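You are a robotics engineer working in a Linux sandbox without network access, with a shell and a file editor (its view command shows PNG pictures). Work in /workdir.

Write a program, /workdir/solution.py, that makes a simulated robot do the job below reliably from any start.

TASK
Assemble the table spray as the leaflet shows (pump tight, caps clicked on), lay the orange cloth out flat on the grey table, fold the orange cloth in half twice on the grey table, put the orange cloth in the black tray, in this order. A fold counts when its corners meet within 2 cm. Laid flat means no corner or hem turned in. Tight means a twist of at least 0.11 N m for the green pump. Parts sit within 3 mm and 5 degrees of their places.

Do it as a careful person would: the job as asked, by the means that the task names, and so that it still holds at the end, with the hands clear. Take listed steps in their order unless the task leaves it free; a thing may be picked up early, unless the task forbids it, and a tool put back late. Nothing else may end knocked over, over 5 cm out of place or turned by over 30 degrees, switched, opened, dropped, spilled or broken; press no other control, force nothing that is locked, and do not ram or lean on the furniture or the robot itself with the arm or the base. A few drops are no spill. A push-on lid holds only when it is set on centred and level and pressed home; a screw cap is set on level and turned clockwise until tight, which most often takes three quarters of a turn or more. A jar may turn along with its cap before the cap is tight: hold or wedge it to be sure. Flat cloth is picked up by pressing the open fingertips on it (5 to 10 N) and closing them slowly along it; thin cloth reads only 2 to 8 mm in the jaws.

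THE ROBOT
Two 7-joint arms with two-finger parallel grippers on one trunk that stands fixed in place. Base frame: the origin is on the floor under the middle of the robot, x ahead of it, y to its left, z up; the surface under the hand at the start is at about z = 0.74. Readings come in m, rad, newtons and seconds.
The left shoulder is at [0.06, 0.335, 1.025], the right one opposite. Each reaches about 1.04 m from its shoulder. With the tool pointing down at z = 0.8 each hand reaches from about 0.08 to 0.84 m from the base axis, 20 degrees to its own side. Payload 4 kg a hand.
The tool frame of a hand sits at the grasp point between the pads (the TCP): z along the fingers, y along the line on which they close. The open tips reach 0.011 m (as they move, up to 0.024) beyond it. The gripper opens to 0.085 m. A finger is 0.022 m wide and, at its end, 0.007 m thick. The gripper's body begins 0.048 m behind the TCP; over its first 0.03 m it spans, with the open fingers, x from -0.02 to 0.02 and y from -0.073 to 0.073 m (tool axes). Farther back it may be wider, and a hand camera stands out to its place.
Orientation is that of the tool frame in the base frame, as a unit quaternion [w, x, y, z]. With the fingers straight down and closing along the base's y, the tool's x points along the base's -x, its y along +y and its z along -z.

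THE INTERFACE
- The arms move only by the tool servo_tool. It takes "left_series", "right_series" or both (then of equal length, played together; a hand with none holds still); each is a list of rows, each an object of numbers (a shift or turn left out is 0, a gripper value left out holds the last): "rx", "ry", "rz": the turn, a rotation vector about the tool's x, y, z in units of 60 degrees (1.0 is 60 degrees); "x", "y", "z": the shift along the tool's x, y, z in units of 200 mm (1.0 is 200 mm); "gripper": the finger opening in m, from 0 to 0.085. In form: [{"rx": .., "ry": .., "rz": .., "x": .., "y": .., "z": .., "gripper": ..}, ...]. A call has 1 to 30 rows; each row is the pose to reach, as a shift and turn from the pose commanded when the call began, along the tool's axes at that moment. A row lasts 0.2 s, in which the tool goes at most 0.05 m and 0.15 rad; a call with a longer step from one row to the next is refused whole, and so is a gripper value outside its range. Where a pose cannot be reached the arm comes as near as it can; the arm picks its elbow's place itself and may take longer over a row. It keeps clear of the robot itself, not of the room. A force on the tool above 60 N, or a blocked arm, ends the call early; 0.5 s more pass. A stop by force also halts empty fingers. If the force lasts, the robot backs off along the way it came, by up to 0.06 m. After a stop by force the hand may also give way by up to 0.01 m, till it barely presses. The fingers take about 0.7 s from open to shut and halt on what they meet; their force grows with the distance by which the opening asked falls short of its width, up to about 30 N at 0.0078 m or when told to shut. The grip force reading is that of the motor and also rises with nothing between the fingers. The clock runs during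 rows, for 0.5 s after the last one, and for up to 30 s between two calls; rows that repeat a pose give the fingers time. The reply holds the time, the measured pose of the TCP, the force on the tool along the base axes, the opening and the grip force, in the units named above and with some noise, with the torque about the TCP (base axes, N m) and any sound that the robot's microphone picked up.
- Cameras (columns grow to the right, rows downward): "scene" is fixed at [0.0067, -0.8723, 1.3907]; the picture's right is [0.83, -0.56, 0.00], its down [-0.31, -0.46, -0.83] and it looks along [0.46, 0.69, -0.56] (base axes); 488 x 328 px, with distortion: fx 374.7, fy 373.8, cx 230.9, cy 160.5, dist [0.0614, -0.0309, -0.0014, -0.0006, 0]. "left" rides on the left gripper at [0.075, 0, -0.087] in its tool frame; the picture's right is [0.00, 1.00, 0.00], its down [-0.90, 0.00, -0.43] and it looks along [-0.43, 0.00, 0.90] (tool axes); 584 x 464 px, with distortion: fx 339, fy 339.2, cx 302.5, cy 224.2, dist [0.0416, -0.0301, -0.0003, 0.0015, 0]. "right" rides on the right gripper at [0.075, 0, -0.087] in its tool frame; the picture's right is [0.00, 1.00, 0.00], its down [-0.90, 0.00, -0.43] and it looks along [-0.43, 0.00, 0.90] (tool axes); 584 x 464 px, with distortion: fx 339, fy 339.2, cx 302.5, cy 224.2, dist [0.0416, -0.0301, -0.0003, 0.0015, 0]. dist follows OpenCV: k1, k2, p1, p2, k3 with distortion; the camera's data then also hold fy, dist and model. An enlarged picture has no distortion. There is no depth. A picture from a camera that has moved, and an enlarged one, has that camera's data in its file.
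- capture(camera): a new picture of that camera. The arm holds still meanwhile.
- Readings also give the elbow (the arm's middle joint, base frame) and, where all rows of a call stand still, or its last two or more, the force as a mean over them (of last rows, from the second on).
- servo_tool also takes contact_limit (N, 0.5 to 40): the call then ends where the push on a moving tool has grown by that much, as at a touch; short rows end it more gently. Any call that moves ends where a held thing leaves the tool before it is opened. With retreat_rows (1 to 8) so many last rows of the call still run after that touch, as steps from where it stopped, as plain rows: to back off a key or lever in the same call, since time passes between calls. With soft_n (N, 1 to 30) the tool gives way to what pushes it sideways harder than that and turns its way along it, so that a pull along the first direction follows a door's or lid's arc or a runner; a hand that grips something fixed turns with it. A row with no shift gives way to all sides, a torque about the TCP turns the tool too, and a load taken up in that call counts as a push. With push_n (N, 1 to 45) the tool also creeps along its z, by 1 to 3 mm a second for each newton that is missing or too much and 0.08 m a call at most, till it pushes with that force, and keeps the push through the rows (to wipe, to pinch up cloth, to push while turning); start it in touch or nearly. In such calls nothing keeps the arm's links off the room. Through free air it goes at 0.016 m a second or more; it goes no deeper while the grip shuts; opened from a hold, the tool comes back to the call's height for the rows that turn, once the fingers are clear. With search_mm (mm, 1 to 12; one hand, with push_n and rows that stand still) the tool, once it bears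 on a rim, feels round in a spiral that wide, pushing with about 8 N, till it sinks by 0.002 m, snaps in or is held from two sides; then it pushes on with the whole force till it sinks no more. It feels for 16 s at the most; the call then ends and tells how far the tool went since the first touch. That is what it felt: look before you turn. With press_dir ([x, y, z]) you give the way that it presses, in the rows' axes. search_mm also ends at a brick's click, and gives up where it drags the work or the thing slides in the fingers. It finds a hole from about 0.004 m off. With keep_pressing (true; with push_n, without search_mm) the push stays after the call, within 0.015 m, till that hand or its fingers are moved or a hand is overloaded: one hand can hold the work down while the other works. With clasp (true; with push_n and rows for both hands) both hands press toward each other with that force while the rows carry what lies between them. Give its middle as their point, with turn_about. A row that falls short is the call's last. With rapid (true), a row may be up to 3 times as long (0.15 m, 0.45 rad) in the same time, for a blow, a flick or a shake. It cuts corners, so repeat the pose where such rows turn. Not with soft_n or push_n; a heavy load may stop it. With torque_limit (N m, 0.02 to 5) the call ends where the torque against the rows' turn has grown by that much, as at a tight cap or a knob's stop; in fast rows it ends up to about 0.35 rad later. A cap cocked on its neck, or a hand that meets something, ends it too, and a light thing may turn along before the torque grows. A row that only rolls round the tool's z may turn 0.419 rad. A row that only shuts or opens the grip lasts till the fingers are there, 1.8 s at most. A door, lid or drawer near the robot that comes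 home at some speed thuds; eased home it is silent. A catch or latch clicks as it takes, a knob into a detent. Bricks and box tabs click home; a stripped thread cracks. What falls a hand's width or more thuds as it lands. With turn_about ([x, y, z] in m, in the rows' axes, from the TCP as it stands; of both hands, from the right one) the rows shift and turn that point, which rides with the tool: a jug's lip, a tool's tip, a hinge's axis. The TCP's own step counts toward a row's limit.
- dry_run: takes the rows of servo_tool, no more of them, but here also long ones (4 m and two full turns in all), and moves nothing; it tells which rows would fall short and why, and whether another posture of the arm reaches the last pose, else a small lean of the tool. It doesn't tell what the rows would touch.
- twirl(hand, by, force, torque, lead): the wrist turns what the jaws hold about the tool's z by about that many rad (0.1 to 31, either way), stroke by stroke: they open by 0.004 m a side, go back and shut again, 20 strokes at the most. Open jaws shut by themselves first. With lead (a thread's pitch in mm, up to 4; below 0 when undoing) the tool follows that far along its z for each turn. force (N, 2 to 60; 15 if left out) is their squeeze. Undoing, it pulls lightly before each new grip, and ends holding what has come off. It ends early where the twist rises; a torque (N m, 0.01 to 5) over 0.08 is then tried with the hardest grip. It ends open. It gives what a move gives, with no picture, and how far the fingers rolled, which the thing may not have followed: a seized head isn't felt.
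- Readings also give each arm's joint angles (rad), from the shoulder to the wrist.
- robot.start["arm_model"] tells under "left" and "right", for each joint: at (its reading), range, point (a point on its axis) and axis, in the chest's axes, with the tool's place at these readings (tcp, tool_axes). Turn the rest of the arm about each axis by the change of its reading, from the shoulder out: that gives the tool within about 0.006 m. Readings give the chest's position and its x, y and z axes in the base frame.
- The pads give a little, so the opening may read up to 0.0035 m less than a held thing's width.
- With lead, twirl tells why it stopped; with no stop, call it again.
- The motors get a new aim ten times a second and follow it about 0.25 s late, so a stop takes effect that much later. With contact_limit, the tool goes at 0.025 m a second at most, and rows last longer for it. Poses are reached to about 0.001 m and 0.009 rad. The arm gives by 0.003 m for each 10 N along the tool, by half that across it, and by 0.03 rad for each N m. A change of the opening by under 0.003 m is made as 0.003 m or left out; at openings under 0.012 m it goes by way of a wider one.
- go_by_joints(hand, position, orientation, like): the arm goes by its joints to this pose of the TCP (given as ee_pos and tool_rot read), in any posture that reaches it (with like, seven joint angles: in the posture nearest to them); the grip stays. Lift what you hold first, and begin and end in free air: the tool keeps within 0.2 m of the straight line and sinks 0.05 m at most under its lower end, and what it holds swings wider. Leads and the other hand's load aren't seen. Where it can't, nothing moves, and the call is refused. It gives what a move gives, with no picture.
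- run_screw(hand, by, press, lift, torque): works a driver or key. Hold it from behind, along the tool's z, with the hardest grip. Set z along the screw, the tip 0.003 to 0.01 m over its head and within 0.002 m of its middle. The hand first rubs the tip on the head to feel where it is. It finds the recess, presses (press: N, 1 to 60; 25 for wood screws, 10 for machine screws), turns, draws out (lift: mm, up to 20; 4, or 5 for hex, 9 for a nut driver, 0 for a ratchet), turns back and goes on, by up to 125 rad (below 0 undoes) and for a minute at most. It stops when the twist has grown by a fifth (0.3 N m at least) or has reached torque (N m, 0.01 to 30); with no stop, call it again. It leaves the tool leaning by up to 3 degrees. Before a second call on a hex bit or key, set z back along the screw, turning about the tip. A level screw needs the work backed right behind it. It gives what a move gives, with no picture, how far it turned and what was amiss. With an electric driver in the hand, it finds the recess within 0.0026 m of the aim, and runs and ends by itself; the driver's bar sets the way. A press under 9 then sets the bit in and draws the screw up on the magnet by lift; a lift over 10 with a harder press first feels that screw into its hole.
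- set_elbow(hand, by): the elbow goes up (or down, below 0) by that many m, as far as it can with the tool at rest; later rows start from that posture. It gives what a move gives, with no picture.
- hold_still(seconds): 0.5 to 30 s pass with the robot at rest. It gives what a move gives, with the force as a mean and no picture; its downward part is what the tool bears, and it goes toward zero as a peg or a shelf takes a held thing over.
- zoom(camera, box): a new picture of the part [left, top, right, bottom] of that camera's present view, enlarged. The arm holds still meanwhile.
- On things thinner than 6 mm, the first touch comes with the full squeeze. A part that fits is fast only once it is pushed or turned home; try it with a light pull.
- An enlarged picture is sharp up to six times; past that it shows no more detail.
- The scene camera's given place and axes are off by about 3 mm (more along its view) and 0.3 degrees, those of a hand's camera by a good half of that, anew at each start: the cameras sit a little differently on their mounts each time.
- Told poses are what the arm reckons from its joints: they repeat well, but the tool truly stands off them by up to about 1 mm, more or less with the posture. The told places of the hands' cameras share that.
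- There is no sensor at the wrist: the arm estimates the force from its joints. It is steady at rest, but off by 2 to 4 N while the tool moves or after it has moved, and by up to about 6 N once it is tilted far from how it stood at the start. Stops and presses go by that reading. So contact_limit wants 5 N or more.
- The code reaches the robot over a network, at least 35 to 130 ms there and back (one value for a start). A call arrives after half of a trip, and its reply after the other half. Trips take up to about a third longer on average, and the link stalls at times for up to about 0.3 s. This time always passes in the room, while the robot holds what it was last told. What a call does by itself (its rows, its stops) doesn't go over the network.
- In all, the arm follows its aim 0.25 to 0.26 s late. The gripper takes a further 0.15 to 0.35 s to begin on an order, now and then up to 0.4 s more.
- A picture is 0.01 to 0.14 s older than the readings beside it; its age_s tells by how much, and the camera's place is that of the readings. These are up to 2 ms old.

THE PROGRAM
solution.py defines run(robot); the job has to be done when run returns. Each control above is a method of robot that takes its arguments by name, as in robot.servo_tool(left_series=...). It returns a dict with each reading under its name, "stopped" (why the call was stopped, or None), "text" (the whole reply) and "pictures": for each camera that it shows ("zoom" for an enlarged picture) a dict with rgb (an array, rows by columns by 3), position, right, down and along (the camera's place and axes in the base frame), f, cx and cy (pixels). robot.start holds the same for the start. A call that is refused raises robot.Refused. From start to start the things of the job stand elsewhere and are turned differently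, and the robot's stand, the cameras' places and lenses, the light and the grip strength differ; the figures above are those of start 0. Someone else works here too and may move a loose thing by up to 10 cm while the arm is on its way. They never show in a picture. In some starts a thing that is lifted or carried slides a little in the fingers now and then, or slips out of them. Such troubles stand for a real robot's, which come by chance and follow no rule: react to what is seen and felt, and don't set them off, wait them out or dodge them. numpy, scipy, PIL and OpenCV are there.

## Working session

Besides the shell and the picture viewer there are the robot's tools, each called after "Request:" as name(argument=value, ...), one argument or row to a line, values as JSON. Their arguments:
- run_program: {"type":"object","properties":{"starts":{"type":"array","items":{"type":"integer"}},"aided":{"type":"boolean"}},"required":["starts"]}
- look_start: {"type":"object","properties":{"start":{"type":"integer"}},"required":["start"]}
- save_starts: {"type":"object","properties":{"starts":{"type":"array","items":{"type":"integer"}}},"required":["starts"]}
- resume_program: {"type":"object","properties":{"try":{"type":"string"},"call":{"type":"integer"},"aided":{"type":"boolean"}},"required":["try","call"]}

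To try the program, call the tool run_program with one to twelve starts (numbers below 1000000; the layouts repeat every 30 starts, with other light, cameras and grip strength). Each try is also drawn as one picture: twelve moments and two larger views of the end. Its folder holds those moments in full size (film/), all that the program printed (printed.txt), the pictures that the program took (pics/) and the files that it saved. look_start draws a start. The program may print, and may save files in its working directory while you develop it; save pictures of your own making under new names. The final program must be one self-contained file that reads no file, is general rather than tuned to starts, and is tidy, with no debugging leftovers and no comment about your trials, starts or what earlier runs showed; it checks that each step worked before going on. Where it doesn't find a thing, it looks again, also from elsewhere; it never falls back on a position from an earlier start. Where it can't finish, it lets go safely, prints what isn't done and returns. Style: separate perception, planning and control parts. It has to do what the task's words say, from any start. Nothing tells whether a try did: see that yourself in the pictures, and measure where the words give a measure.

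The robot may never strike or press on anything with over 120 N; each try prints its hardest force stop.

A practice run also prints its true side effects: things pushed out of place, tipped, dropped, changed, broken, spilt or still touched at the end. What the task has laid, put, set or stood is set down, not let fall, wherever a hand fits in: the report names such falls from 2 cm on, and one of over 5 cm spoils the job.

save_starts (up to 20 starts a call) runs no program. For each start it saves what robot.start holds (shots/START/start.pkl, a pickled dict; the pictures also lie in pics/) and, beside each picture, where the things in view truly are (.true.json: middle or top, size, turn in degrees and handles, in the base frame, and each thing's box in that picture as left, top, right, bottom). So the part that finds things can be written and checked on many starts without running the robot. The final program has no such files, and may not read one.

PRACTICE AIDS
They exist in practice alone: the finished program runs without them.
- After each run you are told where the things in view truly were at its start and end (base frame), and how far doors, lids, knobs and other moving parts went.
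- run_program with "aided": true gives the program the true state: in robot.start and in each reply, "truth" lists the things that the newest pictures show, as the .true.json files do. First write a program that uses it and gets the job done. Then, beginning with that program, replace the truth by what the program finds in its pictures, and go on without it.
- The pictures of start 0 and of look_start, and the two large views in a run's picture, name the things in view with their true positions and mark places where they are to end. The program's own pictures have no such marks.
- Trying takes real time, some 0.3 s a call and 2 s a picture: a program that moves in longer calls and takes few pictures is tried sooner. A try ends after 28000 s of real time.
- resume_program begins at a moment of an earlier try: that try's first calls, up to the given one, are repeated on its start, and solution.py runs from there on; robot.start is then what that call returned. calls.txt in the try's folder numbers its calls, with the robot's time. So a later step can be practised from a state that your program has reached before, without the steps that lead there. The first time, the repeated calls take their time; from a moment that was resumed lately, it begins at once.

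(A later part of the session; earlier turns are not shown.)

```bash
cd /workdir && cat src/10_base.py src/12_solids.py src/20_view.py
```

```text
import math
from dataclasses import dataclass, field, replace

import cv2
import numpy as np
from scipy import ndimage
from scipy.optimize import least_squares
from scipy.spatial.transform import Rotation

# ======================================================================================
# Geometry (base frame, metres; angles in degrees)
# ======================================================================================

TABLE_Z = 0.74
SIDES = ("left", "right")
SHOULDER = {"left": np.array([0.06, 0.335, 1.025]), "right": np.array([0.06, -0.335, 1.025])}
WRIST_TO_TCP = 0.31
CAMERA_AT = np.array([0.075, 0.0, -0.087])
FINGERS_DOWN = np.diag([-1.0, 1.0, -1.0])
UP = np.array([0.0, 0.0, 1.0])
AHEAD, LEFTWARD = np.eye(2)


class Trouble(Exception):
    """A step did not work and cannot be mended."""


def norm(v):
    return float(np.linalg.norm(v))


def unit(v):
    return np.asarray(v, float) / max(norm(v), 1e-12)


def heading(angle):
    return np.array([math.cos(math.radians(angle)), math.sin(math.radians(angle))])


def bearing(v):
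    return math.degrees(math.atan2(v[1], v[0]))


def left_of(v):
    return np.array([-v[1], v[0]])


def nearest_turn(angle, near):
    """The angle, give or take full turns, that lies closest to near."""
    return near + (angle - near + 180.0) % 360.0 - 180.0


def at(xy, height):
    """The point so high above the table."""
    return np.array([xy[0], xy[1], TABLE_Z + height])


def tip_reach(opening):
    """How far the fingertips stand out beyond the TCP: they swing on links."""
    return math.sqrt(0.05715 ** 2 - (opening / 2 - 0.0052) ** 2) - 0.0322


def lean_matrix(lean):
    return Rotation.from_rotvec(np.radians([lean[1], -lean[0], 0.0])).as_matrix()


@dataclass(frozen=True)
class Pose:
    """A tool pose. At yaw 0 the hand's camera is on the robot's side. The fingers point
    away from straight down by the level vector lean."""
    p: np.ndarray
    yaw: float
    lean: np.ndarray = field(default_factory=lambda: np.zeros(2))

    @classmethod
    def from_reading(cls, position, quaternion):
        w, x, y, z = quaternion
        axes = Rotation.from_quat([x, y, z, w]).as_matrix()
        lean = unit(axes[:2, 2]) * math.degrees(math.atan2(norm(axes[:2, 2]), -axes[2, 2]))
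        return cls(np.array(position, float), bearing(-(lean_matrix(lean).T @ axes)[:, 0]), lean)

    @property
    def axes(self):
        return lean_matrix(self.lean) @ Rotation.from_euler("z", self.yaw, degrees=True).as_matrix() @ FINGERS_DOWN

    @property
    def wrist(self):
        return self.p - WRIST_TO_TCP * self.axes[:, 2]

    def shifted(self, by):
        return replace(self, p=self.p + by)

    def raised(self, by):
        return self.shifted(UP * by)

    def at_z(self, z):
        return self.raised(z - self.p[2])

    def placing(self, local, point):
        """This attitude, moved so that the tool-frame point local lies at point."""
        return replace(self, p=np.asarray(point, float) - self.axes @ local)

    def toward(self, other, share):
        return Pose(self.p + (other.p - self.p) * share, self.yaw + (other.yaw - self.yaw) * share,
                    self.lean + (other.lean - self.lean) * share)


def neutral_yaw(side, pose):
    """The yaw at which the last joint is in the middle of its range."""
    return bearing(pose.wrist - SHOULDER[side]) + 180.0


def wrist_roll(side, pose):
    return nearest_turn(pose.yaw - neutral_yaw(side, pose), 0.0)

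@dataclass(frozen=True)
class Post:
    """An upright cylinder that stands on the table."""
    xy: np.ndarray
    radius: float
    height: float

    def distance(self, points):
        out = np.linalg.norm(points[:, :2] - self.xy, axis=1) - self.radius
        over = points[:, 2] - TABLE_Z - self.height
        return np.where((out > 0) & (over > 0), np.hypot(out, over), np.maximum(out, over))


@dataclass(frozen=True)
class Block:
    """A box that stands on the table; its side toward -angle leans back by slope for each unit of height."""
    xy: np.ndarray
    angle: float
    half: tuple
    height: float
    slope: float = 0.0
    hollow: bool = False

    def distance(self, points):
        along = (points[:, :2] - self.xy) @ heading(self.angle)
        across = (points[:, :2] - self.xy) @ heading(self.angle + 90)
        rise = points[:, 2] - TABLE_Z
        front = (self.slope * rise - along - self.half[0]) / math.hypot(1.0, self.slope)
        gaps = np.array([np.maximum(front, along - self.half[0]), np.abs(across) - self.half[1]])
        level = np.where((gaps > 0).all(axis=0), np.hypot(*gaps), gaps.max(axis=0))
        return np.maximum(np.maximum(level, -0.003 - level) if self.hollow else level, rise - self.height)


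@dataclass(frozen=True)
class Heap:
    """Something low with a convex outline (anticlockwise)."""
    hull: np.ndarray
    height: float

    def distance(self, points):
        outward = np.array([-left_of(unit(edge)) for edge in np.roll(self.hull, -1, axis=0) - self.hull])
        out = ((points[:, None, :2] - self.hull) * outward).sum(axis=2).max(axis=1)
        return np.maximum(out, points[:, 2] - TABLE_Z - self.height)



# ======================================================================================
# Perception: pictures
# ======================================================================================


class View:
    """One picture with its camera; colours are balanced so that the table is a neutral grey of about 1."""

    def __init__(self, picture, grey=None):
        self.origin = np.array(picture["position"], float)
        self.axes = np.array([picture["right"], picture["down"], picture["along"]], float)
        self.matrix = np.array([[picture["f"], 0, picture["cx"]], [0, picture.get("fy", picture["f"]), picture["cy"]],
                                [0, 0, 1.0]])
        self.lens = np.zeros(5) if picture.get("dist") is None else np.array(picture["dist"], float)
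        rgb = np.asarray(picture["rgb"], np.float32)
        self.clear = self._beside_fingers(*rgb.shape[:2])
        self.grey = self._table_grey(rgb) if grey is None else grey
        self.rgb = rgb / self.grey

    def _beside_fingers(self, rows, columns):
        """The pixels that open fingers leave free."""
        x = (np.arange(columns) - self.matrix[0, 2]) / self.matrix[0, 0]
        y = (np.arange(rows) - self.matrix[1, 2])[:, None] / self.matrix[1, 1]
        return (y < 0.12) | ((np.abs(x) < 0.31) & (y < 0.6))

    def _table_grey(self, rgb):
        pixels = cv2.blur(rgb, (5, 5))[::4, ::4][self.clear[::4, ::4]]
        pixels = pixels[np.ptp(pixels, axis=1) < 0.3 * pixels.max(axis=1)]
        level = pixels.mean(axis=1)
        return np.median(pixels[level >= np.median(level)], axis=0).astype(np.float32)

    def project(self, points):
        local = (np.atleast_2d(points) - self.origin) @ self.axes.T
        x, y = (np.clip(local[:, k] / np.maximum(local[:, 2], 1e-3), -1.6, 1.6) for k in (0, 1))
        k1, k2, p1, p2, k3 = self.lens
        square = np.minimum(x * x + y * y, 1.5)
        swell = 1 + square * (k1 + square * (k2 + square * k3))
        bent = np.c_[x * swell + 2 * p1 * x * y + p2 * (square + 2 * x * x),
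                     y * swell + p1 * (square + 2 * y * y) + 2 * p2 * x * y]
        return bent * np.diag(self.matrix)[:2] + self.matrix[:2, 2]

    def rays(self, pixels):
        flat = cv2.undistortPoints(np.array(pixels, float).reshape(-1, 1, 2), self.matrix, self.lens).reshape(-1, 2)
        rays = np.c_[flat, np.ones(len(flat))] @ self.axes
        return rays / np.linalg.norm(rays, axis=1, keepdims=True)

    def on_level(self, pixels, height):
        """Where the pixels' rays meet the level so high above the table."""
        rays = self.rays(pixels)
        return self.origin[:2] + rays[:, :2] * (TABLE_Z + height - self.origin[2]) / np.minimum(rays[:, 2:], -1e-3)

    def sample(self, image, points):
        """The image's values at points (any shape by 3); NaN where they are out of sight."""
        pixels = self.project(points.reshape(-1, 3))[:, ::-1].T
        seen = ndimage.map_coordinates(self.clear.astype(np.uint8), pixels, order=0) > 0
        values = ndimage.map_coordinates(image.astype(np.float32), pixels, order=1, mode="nearest")
        return np.where(seen, values, np.nan).reshape(points.shape[:-1])

    def box_round(self, points, margin=6):
        pixels = self.project(points)
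        low, high = pixels.min(axis=0) - margin, pixels.max(axis=0) + margin
        size = np.array(self.rgb.shape[1::-1]) - 1
        return [int(value) for value in (*np.clip(low, 0, size - 20), *np.clip(high, 20, size))]

    def colours(self, blur=1.0):
        """Masks of the colours that the job's things have."""
        red, green, blue = np.moveaxis(cv2.GaussianBlur(self.rgb, (0, 0), blur), 2, 0) + 0.01
        masks = {"orange": (blue < 0.42 * red) & (green < 0.70 * red) & (red > 0.15),
                 "yellow": (blue < 0.5 * green) & (green > 0.76 * red) & (green < 1.1 * red) & (red > 0.3),
                 "green": (red < 0.68 * green) & (blue < 0.85 * green) & (green > 0.15),
                 "blue": (red < 0.62 * blue) & (green < 0.8 * blue) & (blue > 0.25)}
        return {name: mask & self.clear for name, mask in masks.items()}


def on_table(xy, height=0.0):
    """Points (any shape by 2) lifted to a level."""
    xy = np.asarray(xy, float)
    return np.concatenate([xy, np.full((*xy.shape[:-1], 1), TABLE_Z + height)], axis=-1)
```

```bash
cd /workdir && cat src/22_cloth.py src/24_room.py
```

```text
# ======================================================================================
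# Perception: the cloth
# ======================================================================================

CLOTH_SIDE = 0.295
STEP = 0.002                                      # between the points of an outline


@dataclass(frozen=True)
class Cloth:
    """The cloth from above: its outline (anticlockwise), where that is hem, and hems that lie inside it."""
    outline: np.ndarray
    hem: np.ndarray
    seams: np.ndarray
    whole: bool

    @property
    def area(self):
        return cv2.contourArea(self.outline.astype(np.float32))

    @property
    def centre(self):
        return (self.outline.min(axis=0) + self.outline.max(axis=0)) / 2

    def as_heap(self):
        hull = cv2.approxPolyDP(cv2.convexHull(self.outline.astype(np.float32)), 0.004, True)
        return Heap(hull[:, 0].astype(float), 0.05)

    def point(self, index):
        return self.outline[index % len(self.outline)]

    def stretch(self, index, start, end):
        """Indices of the outline from start to end (m) onward from index."""
        return (index + np.arange(round(start / STEP), round(end / STEP) + 1)) % len(self.outline)

    def depth(self, xy):
        """How far a point lies inside the outline."""
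        return cv2.pointPolygonTest(self.outline.astype(np.float32), (float(xy[0]), float(xy[1])), True)

    def bends(self, span=0.02):
        """The outline's turn at each point, in degrees; convex is positive."""
        shift = round(span / STEP)
        before, after = self.outline - np.roll(self.outline, shift, 0), np.roll(self.outline, -shift, 0) - self.outline
        return np.degrees(np.arctan2(before[:, 0] * after[:, 1] - before[:, 1] * after[:, 0], (before * after).sum(1)))

    def true_corners(self):
        """Indices of the roughly square tips that have a hem on both sides."""
        bends = self.bends()
        tips = np.flatnonzero((bends == ndimage.maximum_filter1d(bends, 21, mode="wrap")) & (bends > 50) & (bends < 128))
        return [int(tip) for tip in tips if self.hem[self.stretch(tip, -0.022, 0.022)].mean() > 0.62]

    def quadrangle(self):
        """The four corners where the sides' lines meet, and how far the outline stays short of each."""
        box = cv2.boxPoints(cv2.minAreaRect(self.outline.astype(np.float32) * 1000)) / 1000
        tips = sorted(int(np.argmin(np.linalg.norm(self.outline - corner, axis=1))) for corner in box)
        corners = []
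        for tip in tips:
            (p, a), (q, b) = (line_through(self.outline[self.stretch(tip, *part)])
                              for part in ((-0.07, -0.02), (0.02, 0.07)))
            across = a @ left_of(b)
            corners.append(p + a * ((q - p) @ left_of(b)) / across if abs(across) > 0.3 else self.point(tip))
        return np.array(corners), np.array([max(0.0, -self.depth(corner)) for corner in corners])


def lies_flat(cloth):
    corners, gaps = cloth.quadrangle()
    sides = side_lengths(corners)
    return bool(cloth.whole and sides.min() > 0.285 and sides.max() < 0.307 and gaps.max() < 0.0065
                and cloth.area > 0.082 and cloth.hem.mean() > 0.94)


def side_toward(corners, way):
    """The middle of the quadrangle's side that faces that way, its outward normal, and the depth behind it."""
    ends = np.roll(corners, -1, axis=0)
    normals = np.array([-left_of(unit(edge)) for edge in ends - corners])
    side = int(np.argmax(normals @ way))
    middles = (corners + ends) / 2
    return middles[side], normals[side], float((middles[side] - middles[side - 2]) @ normals[side])


def line_through(points):
    middle = points.mean(axis=0)
    return middle, np.linalg.svd(points - middle, full_matrices=False)[2][0]


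def side_lengths(corners):
    return np.linalg.norm(corners - np.roll(corners, -1, axis=0), axis=1)


def resampled(loop):
    """A closed line as points STEP apart, anticlockwise."""
    if cv2.contourArea(loop.astype(np.float32), oriented=True) < 0:
        loop = loop[::-1]
    loop = ndimage.gaussian_filter1d(np.asarray(loop, float), 1.2, axis=0, mode="wrap")
    loop = np.vstack([loop, loop[:1]])
    run = np.r_[0, np.cumsum(np.linalg.norm(np.diff(loop, axis=0), axis=1))]
    marks = np.arange(0, run[-1] - STEP / 2, STEP)
    return np.c_[np.interp(marks, run, loop[:, 0]), np.interp(marks, run, loop[:, 1])]


def find_cloth(view, height=0.004):
    """The largest orange patch, or None. The hem is yellower than the rest."""
    patches, _ = cv2.findContours(view.colours()["orange"].astype(np.uint8), cv2.RETR_EXTERNAL, cv2.CHAIN_APPROX_NONE)
    if not patches:
        return None
    patch = max(patches, key=cv2.contourArea)
    outline = view.on_level(patch[:, 0], height)
    if len(patch) < 40 or not 0.003 < cv2.contourArea(outline.astype(np.float32)) < 0.3:
        return None
    outline = resampled(outline)
    inside = cv2.drawContours(np.zeros(view.clear.shape, np.uint8), [patch], -1, 1, -1)
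    hidden = cv2.dilate(np.pad(~view.clear, 1, constant_values=True).astype(np.uint8), np.ones((5, 5)))[1:-1, 1:-1]

    pixel = (view.origin[2] - TABLE_Z) / view.matrix[0, 0]
    smooth = cv2.GaussianBlur(view.rgb, (0, 0), 0.0008 / pixel)
    tint = smooth[..., 1] / np.maximum(smooth[..., 0], 0.02)
    tint /= np.median(tint[inside > 0])
    along = np.roll(outline, -3, 0) - np.roll(outline, 3, 0)
    inward = np.c_[-along[:, 1], along[:, 0]] / np.maximum(np.linalg.norm(along, axis=1, keepdims=True), 1e-9)
    band = np.mean([view.sample(tint, on_table(outline + inward * depth, height)) for depth in (0.003, 0.0045)], axis=0)
    hem = ndimage.uniform_filter1d(np.nan_to_num(band), 3, mode="wrap") > 1.11
    rows, columns = np.nonzero((tint > 1.14) & (cv2.distanceTransform(inside, cv2.DIST_L2, 3) * pixel > 0.013))
    seams = view.on_level(np.c_[columns, rows], height) if len(rows) else np.zeros((0, 2))
    return Cloth(outline, hem, np.unique(np.round(seams / STEP), axis=0) * STEP, not (hidden & inside).any())
# ======================================================================================
# Perception: the table's edge, the tray and the leaflet
# ======================================================================================

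TRAY_HALF, TRAY_HEIGHT, TRAY_FLOOR = 0.11, 0.03, 0.004
LEAFLET_HALF, LEAFLET_HEIGHT = (0.0965, 0.21), 0.265
CLEAR_TRAY = 0.5                                  # the least score that shows the tray


def grid(low, high, step):
    return np.stack(np.meshgrid(*(np.arange(a, b, step) for a, b in zip(low, high)), indexing="ij"), axis=-1)


def mean_seen(values, axis=0):
    """The mean of what is not NaN; zero where all is."""
    return np.nansum(values, axis=axis) / np.maximum(np.isfinite(values).sum(axis=axis), 1)


def find_edge(views, inward, start, end):
    """Where the table begins on the way from start to end along inward: the last long step from dark up to grey."""
    runs = grid((start, -0.75), (end, 0.75), 0.002)[:, ::3]
    places, steps = on_table(runs[..., :1] * inward + runs[..., 1:] * left_of(inward)), []
    for view in views:
        light = view.sample(view.rgb.max(axis=2), places)
        steps.append(np.clip(np.log((light[4:] + 0.03) / (light[:-4] + 0.03)), -0.3, 0.3) * (light[4:] > 0.45))
    steps = np.concatenate(steps, axis=1)
    strength = mean_seen(steps, axis=1) * (np.isfinite(steps).sum(axis=1) > 50)
    return float(runs[np.flatnonzero(strength > 0.7 * strength.max())[-1], 0, 0]) if strength.max() > 0.12 else None


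def tray_contrast(view, shade, places, angle):
    """How much darker than just outside it is just inside the rim of a tray at each of the places."""
    along = np.linspace(-0.09, 0.09, 13)[:, None]
    sides = [[heading(angle + turn) * (TRAY_HALF + out) + heading(angle + turn + 90) * along
              for turn in (0, 90, 180, 270)] for out in (0.005, -0.005)]
    outer, inner = view.sample(shade, on_table(np.array(sides)[..., None, :] + places, TRAY_HEIGHT))
    return np.sqrt(np.clip(np.nan_to_num(outer - inner, nan=0.1).mean(axis=1), 0.0, 0.8)).mean(axis=0)


def find_tray(view):
    """(how clearly it shows, the tray): a square with a dark rim."""
    shade = np.log(view.rgb.max(axis=2) + 0.05)
    pixel = (view.origin[2] - TABLE_Z) / view.matrix[0, 0]
    middle, angle = view.origin[:2], 45.0
    for reach, step, swing, turn in ((0.3, 0.012, 45, 7.5), (0.016, 0.003, 8, 2), (0.003, 0.0007, 2, 0.5)):
        smooth = cv2.GaussianBlur(shade, (0, 0), max(0.6 * step, 0.002) / pixel)
        places = grid(middle - reach, middle + reach, step).reshape(-1, 2)
        angles = angle + np.arange(-swing, swing, turn)
        scores = np.array([tray_contrast(view, smooth, places, angle) for angle in angles])
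        row, column = np.unravel_index(np.argmax(scores), scores.shape)
        middle, angle = places[column], float(angles[row])
    return float(scores.max()), Block(middle, angle, (TRAY_HALF, TRAY_HALF), TRAY_HEIGHT)


def stereo_points(first, second):
    """The places in space of the details that both views show."""
    sift, details = cv2.SIFT_create(contrastThreshold=0.015), []
    for view in (first, second):
        image = cv2.resize(np.clip(view.rgb.mean(axis=2) * 170, 0, 255).astype(np.uint8), None, fx=2, fy=2)
        keys, marks = sift.detectAndCompute(image, cv2.resize(view.clear.astype(np.uint8), None, fx=2, fy=2))
        if len(keys) < 2:
            return np.zeros((0, 3))
        details.append((view.rays([np.array(key.pt) / 2 - 0.25 for key in keys]), marks))
    pairs = [(a.queryIdx, a.trainIdx) for a, b in cv2.BFMatcher().knnMatch(details[0][1], details[1][1], k=2)
             if a.distance < 0.8 * b.distance]
    a, b = (rays[[pair[k] for pair in pairs]] for k, (rays, _) in enumerate(details))
    base, normal = second.origin - first.origin, np.cross(a, b)
    square = np.maximum((normal ** 2).sum(axis=1), 1e-9)
    points = first.origin + a * ((np.cross(base, b) * normal).sum(axis=1) / square)[:, None]
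    return points[np.abs(normal @ base) / np.sqrt(square) < 0.002]


def find_leaflet(points):
    """The leaflet, from the details that lie in one steep plane above the table; None if there is no such plane."""
    points = points[(points[:, 2] > TABLE_Z + 0.015) & (points[:, 2] < TABLE_Z + 0.3)
                    & (points[:, 0] > 0.4) & (points[:, 0] < 1.1)]
    if len(points) < 25:
        return None
    terms = np.c_[np.ones(len(points)), points[:, 1], points[:, 2] - TABLE_Z]
    trios = np.random.default_rng(0).integers(len(points), size=(400, 3))
    planes = np.einsum("nij,nj->ni", np.linalg.pinv(terms[trios]), points[trios, 0])
    fits = (np.abs(planes @ terms.T - points[:, 0]) < 0.005) & (np.abs(planes[:, 1:]) < 1.0).all(axis=1, keepdims=True)
    face = fits[np.argmax(fits.sum(axis=1))]
    if face.sum() < 25:
        return None
    foot, skew, slope = np.linalg.lstsq(terms[face], points[face, 0], rcond=None)[0]
    back = unit([1.0, -skew])
    across = np.sort(points[face, :2] @ left_of(back))
    middle = (across[1] + across[-2]) / 2
    unsure = max(0.0, LEAFLET_HALF[1] - (across[-2] - middle) - 0.01)
    return Block(back * (foot * back[0] + LEAFLET_HALF[0]) + left_of(back) * middle, bearing(back),
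                 (LEAFLET_HALF[0], LEAFLET_HALF[1] + unsure), LEAFLET_HEIGHT, slope * back[0])
```

```bash
cd /workdir && cat src/26_parts.py src/28_survey.py src/30_planning.py
```

```text
# ======================================================================================
# Perception: the parts of the spray
# ======================================================================================


@dataclass(frozen=True)
class Part:
    """A round part. From above it shows a disc, its mark; the other heights are counted from its own underside."""
    name: str
    colour: str
    radius: float
    height: float
    mark_radius: float
    mark_height: float
    grip: float                                   # of the TCP that takes it
    seat: float = 0.0                             # its underside over the table, once it is fitted
    stands: float = 0.0                           # and before that
    rim: float = 0.0                              # where its coloured side begins


BOTTLE = Part("bottle", "hole", 0.021, 0.127, 0.008, 0.127, grip=0.1)
RING = Part("yellow ring", "yellow", 0.016, 0.009, 0.016, 0.009, grip=0.0255, seat=0.103)
PUMP = Part("green pump", "green", 0.0145, 0.118, 0.0145, 0.098, grip=0.1085, seat=0.03, stands=0.01, rim=0.082)
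BUTTON = Part("spray button", "white", 0.008, 0.017, 0.008, 0.017, grip=0.029, seat=0.141)
COVER = Part("blue cover", "blue", 0.0145, 0.033, 0.0145, 0.033, grip=0.033, seat=0.132)
PARTS = (BOTTLE, RING, PUMP, BUTTON, COVER)
CLEAR_MARK, FAINT_MARK = 0.13, 0.08               # the least scores that show a part: anywhere, and where it is expected


def likeness(view, colour, most=0.5):
    """An image that is high where the picture has that colour."""
    red, green, blue = np.moveaxis(cv2.GaussianBlur(view.rgb, (0, 0), 0.7), 2, 0) + 0.06
    if colour == "white":
        return np.log(np.minimum(np.minimum(red, green), blue))
    if colour == "hole":
        return -np.log(np.minimum(red, green))
    lead = {"yellow": np.minimum(np.log(green / blue), 2 * np.log(1.45 * green / red)),
            "green": np.log(green / np.maximum(red, blue)) * 1.5,
            "blue": np.log(blue / np.maximum(red, green)) * 1.5}[colour]
    return np.clip(lead, 0.0, most)


def hidden_by(solid, view, places, height):
    """Whether the solid stands between the camera and the places at that height."""
    points = on_table(places.reshape(-1, 2), height)
    shares = (np.linspace(height, max(solid.height, height), 7) - height) / (view.origin[2] - TABLE_Z - height)
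    gaps = [solid.distance(points + (view.origin - points) * share) for share in shares]
    return (np.min(gaps, axis=0) < 0.004).reshape(places.shape[:-1])


def mark_scores(view, part, places, step, height):
    """For each place of a grid: how far the part's mark there would stand out on its three weakest sides."""
    image = view.sample(likeness(view, part.colour), on_table(places, height))
    unseen, image = np.isnan(image), np.nan_to_num(image)
    size = round(0.026 / step)
    x, y = np.mgrid[-size:size + 1, -size:size + 1] * step
    out, octant = np.hypot(x, y) - part.mark_radius, (np.degrees(np.arctan2(y, x)) + 22.5) % 360 // 45

    def mean_over(cells):
        return cv2.filter2D(image, -1, cells / cells.sum())

    body = (out < -0.0007) & (out > (-0.0045 if part is RING else -0.008))
    around = (out > 0.0012) & (out < (0.009 if part is BOTTLE else 0.006))
    inside = mean_over(body)
    sides = np.sort([inside - mean_over(around & (octant == k)) for k in range(8)], axis=0)
    scores = np.minimum(sides[2:5].mean(axis=0), 0.6)
    if part is BOTTLE:
        scores = np.minimum(scores, 0.35 - mean_over(around))
    if part is BUTTON:
        scores = np.minimum(scores, inside + 0.25)
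    return np.where(ndimage.maximum_filter(unseen, round(2 * part.mark_radius / step) + 3), np.nan, scores)


def find_part(views, part, low, high, solids=(), height=None, step=0.0015):
    """(how clearly it shows, its place): the best place within a box, as all the views that see it judge it."""
    height = part.stands + part.mark_height if height is None else height
    places, scores = grid(np.array(low) - 0.03, np.array(high) + 0.03, step), []
    for view in views:
        score = ndimage.maximum_filter(np.nan_to_num(mark_scores(view, part, places, step, height), nan=-9.0), 3)
        for solid in solids:
            coarse = hidden_by(solid, view, places[::4, ::4], height)
            score[np.kron(coarse, np.ones((4, 4), bool))[:score.shape[0], :score.shape[1]]] = -9.0
        scores.append(np.where(score > -9.0, score, np.nan))
    total = np.nansum(scores, axis=0) / (np.isfinite(scores).sum(axis=0) + 0.7)
    for solid in solids:
        total[solid.distance(on_table(places.reshape(-1, 2), -0.02)).reshape(total.shape) < 0.0] = 0.0
    within = ((places >= low) & (places <= high)).all(axis=2)
    index = np.unravel_index(np.argmax(np.where(within, ndimage.gaussian_filter(total, 0.8), -9.0)), total.shape)
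    return float(total[index]), places[index]


def centre_mark(view, part, xy, height):
    """The middle of the part's mark near xy, from a circle of its size fitted to its edge; None if there is none."""
    pixel = (view.origin[2] - TABLE_Z - height) / view.matrix[0, 0]
    image = likeness(view, part.colour, most=1.0)
    image = cv2.GaussianBlur(-np.exp(-image) if part is BOTTLE else image, (0, 0), 0.0003 / pixel)
    spokes = np.array([heading(angle) for angle in range(0, 360, 5)])
    for span in (0.003, 0.0015, 0.0012):
        radii = part.mark_radius + np.arange(-span, span, 0.0001)
        values = view.sample(image, on_table(xy + spokes[:, None] * radii[:, None], height))
        falls = np.nan_to_num(values[:, :-4] - values[:, 4:])
        edge = xy + spokes * radii[np.argmax(falls, axis=1) + 2, None]
        clear = falls.max(axis=1) > max(0.015, 0.2 * np.percentile(falls.max(axis=1), 75))
        if clear.mean() < 0.6:
            return None
        fit = least_squares(lambda circle: np.linalg.norm(edge[clear] - circle[:2], axis=1) - circle[2],
                            [*xy, part.mark_radius], loss="cauchy", f_scale=0.0002, x_scale=0.001)
        xy = fit.x[:2]
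    round_share = np.count_nonzero(np.abs(fit.fun) < 0.0004) / len(spokes)
    return xy if round_share > 0.78 and abs(fit.x[2] - part.mark_radius) < 0.0009 else None


def gap_below(view, part, xy):
    """How far the part stands above its seat on the bottle at xy, seen from the side; None if it is not there."""
    gaps = np.arange(-0.008, 0.03, 0.0002)
    front = [xy + heading(bearing(view.origin[:2] - xy) + angle) * part.radius for angle in range(-30, 31, 10)]
    points = on_table(front, part.seat + part.rim)[:, None] + gaps[:, None] * UP
    coloured = mean_seen(view.sample(likeness(view, part.colour), points)) > 0.2
    band = np.flatnonzero(ndimage.binary_opening(coloured, np.ones(8)))
    return float(gaps[band[0]]) if len(band) else None

@dataclass(frozen=True)
class Mat:
    """The free patch of table where the cloth is worked; a stroke that lays it out ends at x = end."""
    end: float
    y: float

    @property
    def centre(self):
        return np.array([self.end + 0.037 - CLOTH_SIDE / 2, self.y])


@dataclass
class Room:
    """Where things were last seen."""
    edge: float                                   # x of the table's near edge
    left_end: float                               # y up to which the table is seen to go
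    leaflet: Block
    tray: Block = None
    cloth: Cloth = None
    stand: np.ndarray = None
    mat: Mat = None
    places: dict = field(default_factory=dict)    # of the bottle and of the parts that are still loose
    bottle_height: float = BOTTLE.height

    def fixtures(self):
        return [self.leaflet, self.tray, Post(self.stand, 0.041, 0.092)]

    def solids(self, without=()):
        """What the hands have to keep off."""
        heights = {part: part.stands + part.height for part in PARTS} | {BOTTLE: self.bottle_height}
        posts = [Post(xy, part.radius, heights[part]) for part, xy in self.places.items() if part not in without]
        return self.fixtures()[:2 if PUMP in without else 3] + posts

    def obstacles(self, without=()):
        return self.solids(without) + [self.cloth.as_heap()]

    def loose(self):
        return [xy for part, xy in self.places.items() if part is not BOTTLE]

    def note(self, part, xy):
        self.places[part] = xy
        if part is PUMP and norm(xy - (xy if self.stand is None else self.stand)) < 0.12:
            self.stand = xy


# ======================================================================================
# Planning: reach and clearance
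# ======================================================================================

UPPER_ARM, FOREARM = 0.4208, 0.3143
TRAVEL_Z = 1.02
AMPLE = 0.03                                      # more clearance than this is worth no more

HAND_BALLS = np.array([
    [0, 0, -0.07, 0.024], [0, 0.022, -0.08, 0.022], [0, -0.022, -0.08, 0.022],
    [0, 0.055, -0.072, 0.018], [0, -0.055, -0.072, 0.018],
    [0, 0, -0.125, 0.041], [0, 0, -0.165, 0.041], [0, 0, -0.21, 0.043], [0, 0, -0.26, 0.05], [0, 0, -0.31, 0.065],
    [0.08, 0, -0.098, 0.021], [0.052, 0, -0.115, 0.012], [0.056, 0.022, -0.152, 0.024], [0.056, -0.022, -0.152, 0.024],
    [-0.039, 0, -0.095, 0.024], [-0.039, 0, -0.108, 0.022]])


def finger_balls(opening):
    """Spheres (x, y, z, radius) in the tool frame round both fingers."""
    tip, half = tip_reach(opening), opening / 2
    one = [[x, half + 0.004, tip - back, 0.0065] for x in (-0.006, 0.006) for back in (0.006, 0.018, 0.03)]
    one += [[0, half + 0.016, tip - 0.052, 0.017], [0, half / 2 + 0.037, tip - 0.07, 0.017]]
    return np.array(one + [[x, -y, z, radius] for x, y, z, radius in one])


def hand_balls(pose, opening):
    balls = np.vstack([HAND_BALLS, finger_balls(opening)])
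    return pose.p + balls[:, :3] @ pose.axes.T, balls[:, 3]


def elbow_place(side, pose):
    """About where the arm puts its elbow: up, and a little to the outside."""
    line = pose.wrist - SHOULDER[side]
    length = min(max(norm(line), 0.2), UPPER_ARM + FOREARM)
    along = (UPPER_ARM ** 2 - FOREARM ** 2 + length ** 2) / (2 * length)
    way, outward = unit(line), np.array([-0.2, math.copysign(0.25, SHOULDER[side][1]), 1.0])
    return SHOULDER[side] + way * along + unit(outward - way * (outward @ way)) * math.sqrt(
        max(UPPER_ARM ** 2 - along ** 2, 0.0))


def reach_margin(side, pose):
    """How far (m; angles scaled to suit) the pose lies inside what the arm can do."""
    line = pose.wrist - SHOULDER[side]
    bend = math.degrees(math.acos(np.clip(unit(pose.wrist - elbow_place(side, pose)) @ pose.axes[:, 2], -1, 1)))
    centres, radii = hand_balls(pose, 0.04)
    columns = min(float((Post(shoulder[:2], 0.07, 0.36).distance(centres) - radii).min()) for shoulder in SHOULDER.values())
    return min(0.725 - norm(line), norm(line) - 0.255, norm(line[:2]) - 0.12, (113 - bend) * 0.003,
               (162 - abs(wrist_roll(side, pose))) * 0.002, columns - 0.01)


def clearance(pose, opening, solids):
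    centres, radii = hand_balls(pose, opening)
    body = len(HAND_BALLS)
    gaps = [(centres[:body, 2] - radii[:body]).min() - TABLE_Z]
    return float(min(gaps + [(solid.distance(centres) - radii).min() for solid in solids]))


def arm_balls(side, pose, opening):
    centres, radii = hand_balls(pose, opening)
    links = np.vstack([np.linspace(pose.wrist, elbow_place(side, pose), 7),
                       np.linspace(elbow_place(side, pose), SHOULDER[side], 8)])
    return np.vstack([centres, links]), np.r_[radii, np.full(len(links), 0.06)]


def arm_gap(poses, opening):
    """The least distance between the two arms."""
    (a, ra), (b, rb) = (arm_balls(side, poses[side], opening) for side in SIDES)
    return float((np.linalg.norm(a[:, None] - b[None], axis=2) - ra[:, None] - rb[None]).min())


def fitness(side, poses, opening, solids):
    """The tightest margin of one hand over the poses; below zero they will not do."""
    return min([AMPLE] + [min(reach_margin(side, pose), clearance(pose, opening, solids) - 0.005) for pose in poses])


def pair_gap(routes, opening):
    """The margin between the arms on their routes, and above where these begin."""
    left, right = ([overhead(side, routes[side][0]), *routes[side]] for side in SIDES)
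    return min([AMPLE] + [arm_gap(dict(zip(SIDES, poses)), opening) - 0.02 for poses in zip(left, right)])


def best(options):
    """Of (score, plan) pairs, the one with the highest score."""
    return max(options, key=lambda option: option[0], default=(-math.inf, None))


def overhead(side, pose):
    """The pose raised to the height for travel, or as near to that as the arm reaches, and not too near level."""
    pose = replace(pose, lean=pose.lean * 45.0 / max(norm(pose.lean), 45.0))
    line = pose.wrist - SHOULDER[side]
    headroom = math.sqrt(max(0.72 ** 2 - line[:2] @ line[:2], 0.0)) - line[2]
    return pose.raised(max(0.0, min(TRAVEL_Z - pose.p[2], headroom)))


def parked(side):
    """Where an idle hand waits, out of the other's way and out of its pictures."""
    return Pose(np.array([0.41, math.copysign(0.54, SHOULDER[side][1]), 1.04]), 180.0)


def plan_view(xy, height, solids, sides=SIDES):
    """A hand and a pose whose camera looks straight down on xy, from as near that height as it can."""
    def rate(side, lower, back, yaw):
        lean = -heading(yaw) * 15 + AHEAD * math.degrees(back / (height - lower))
        pose = Pose(np.zeros(3), yaw, lean).placing(CAMERA_AT, at(xy - AHEAD * back, height - lower))
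        margin = min(fitness(side, [pose], 0.085, solids), 0.01)
        nearer = -abs(xy[1] - SHOULDER[side][1])
        return 30 * margin - lower - 1.5 * back - 2e-4 * abs(yaw - 180) + 0.01 * nearer, (side, pose)

    return best(rate(side, lower, back, yaw) for side in sides for lower in (0.0, 0.03, 0.06, 0.1)
                for back in (0.0, 0.04, 0.09) for yaw in (180.0, 90.0, 270.0))[1]
```

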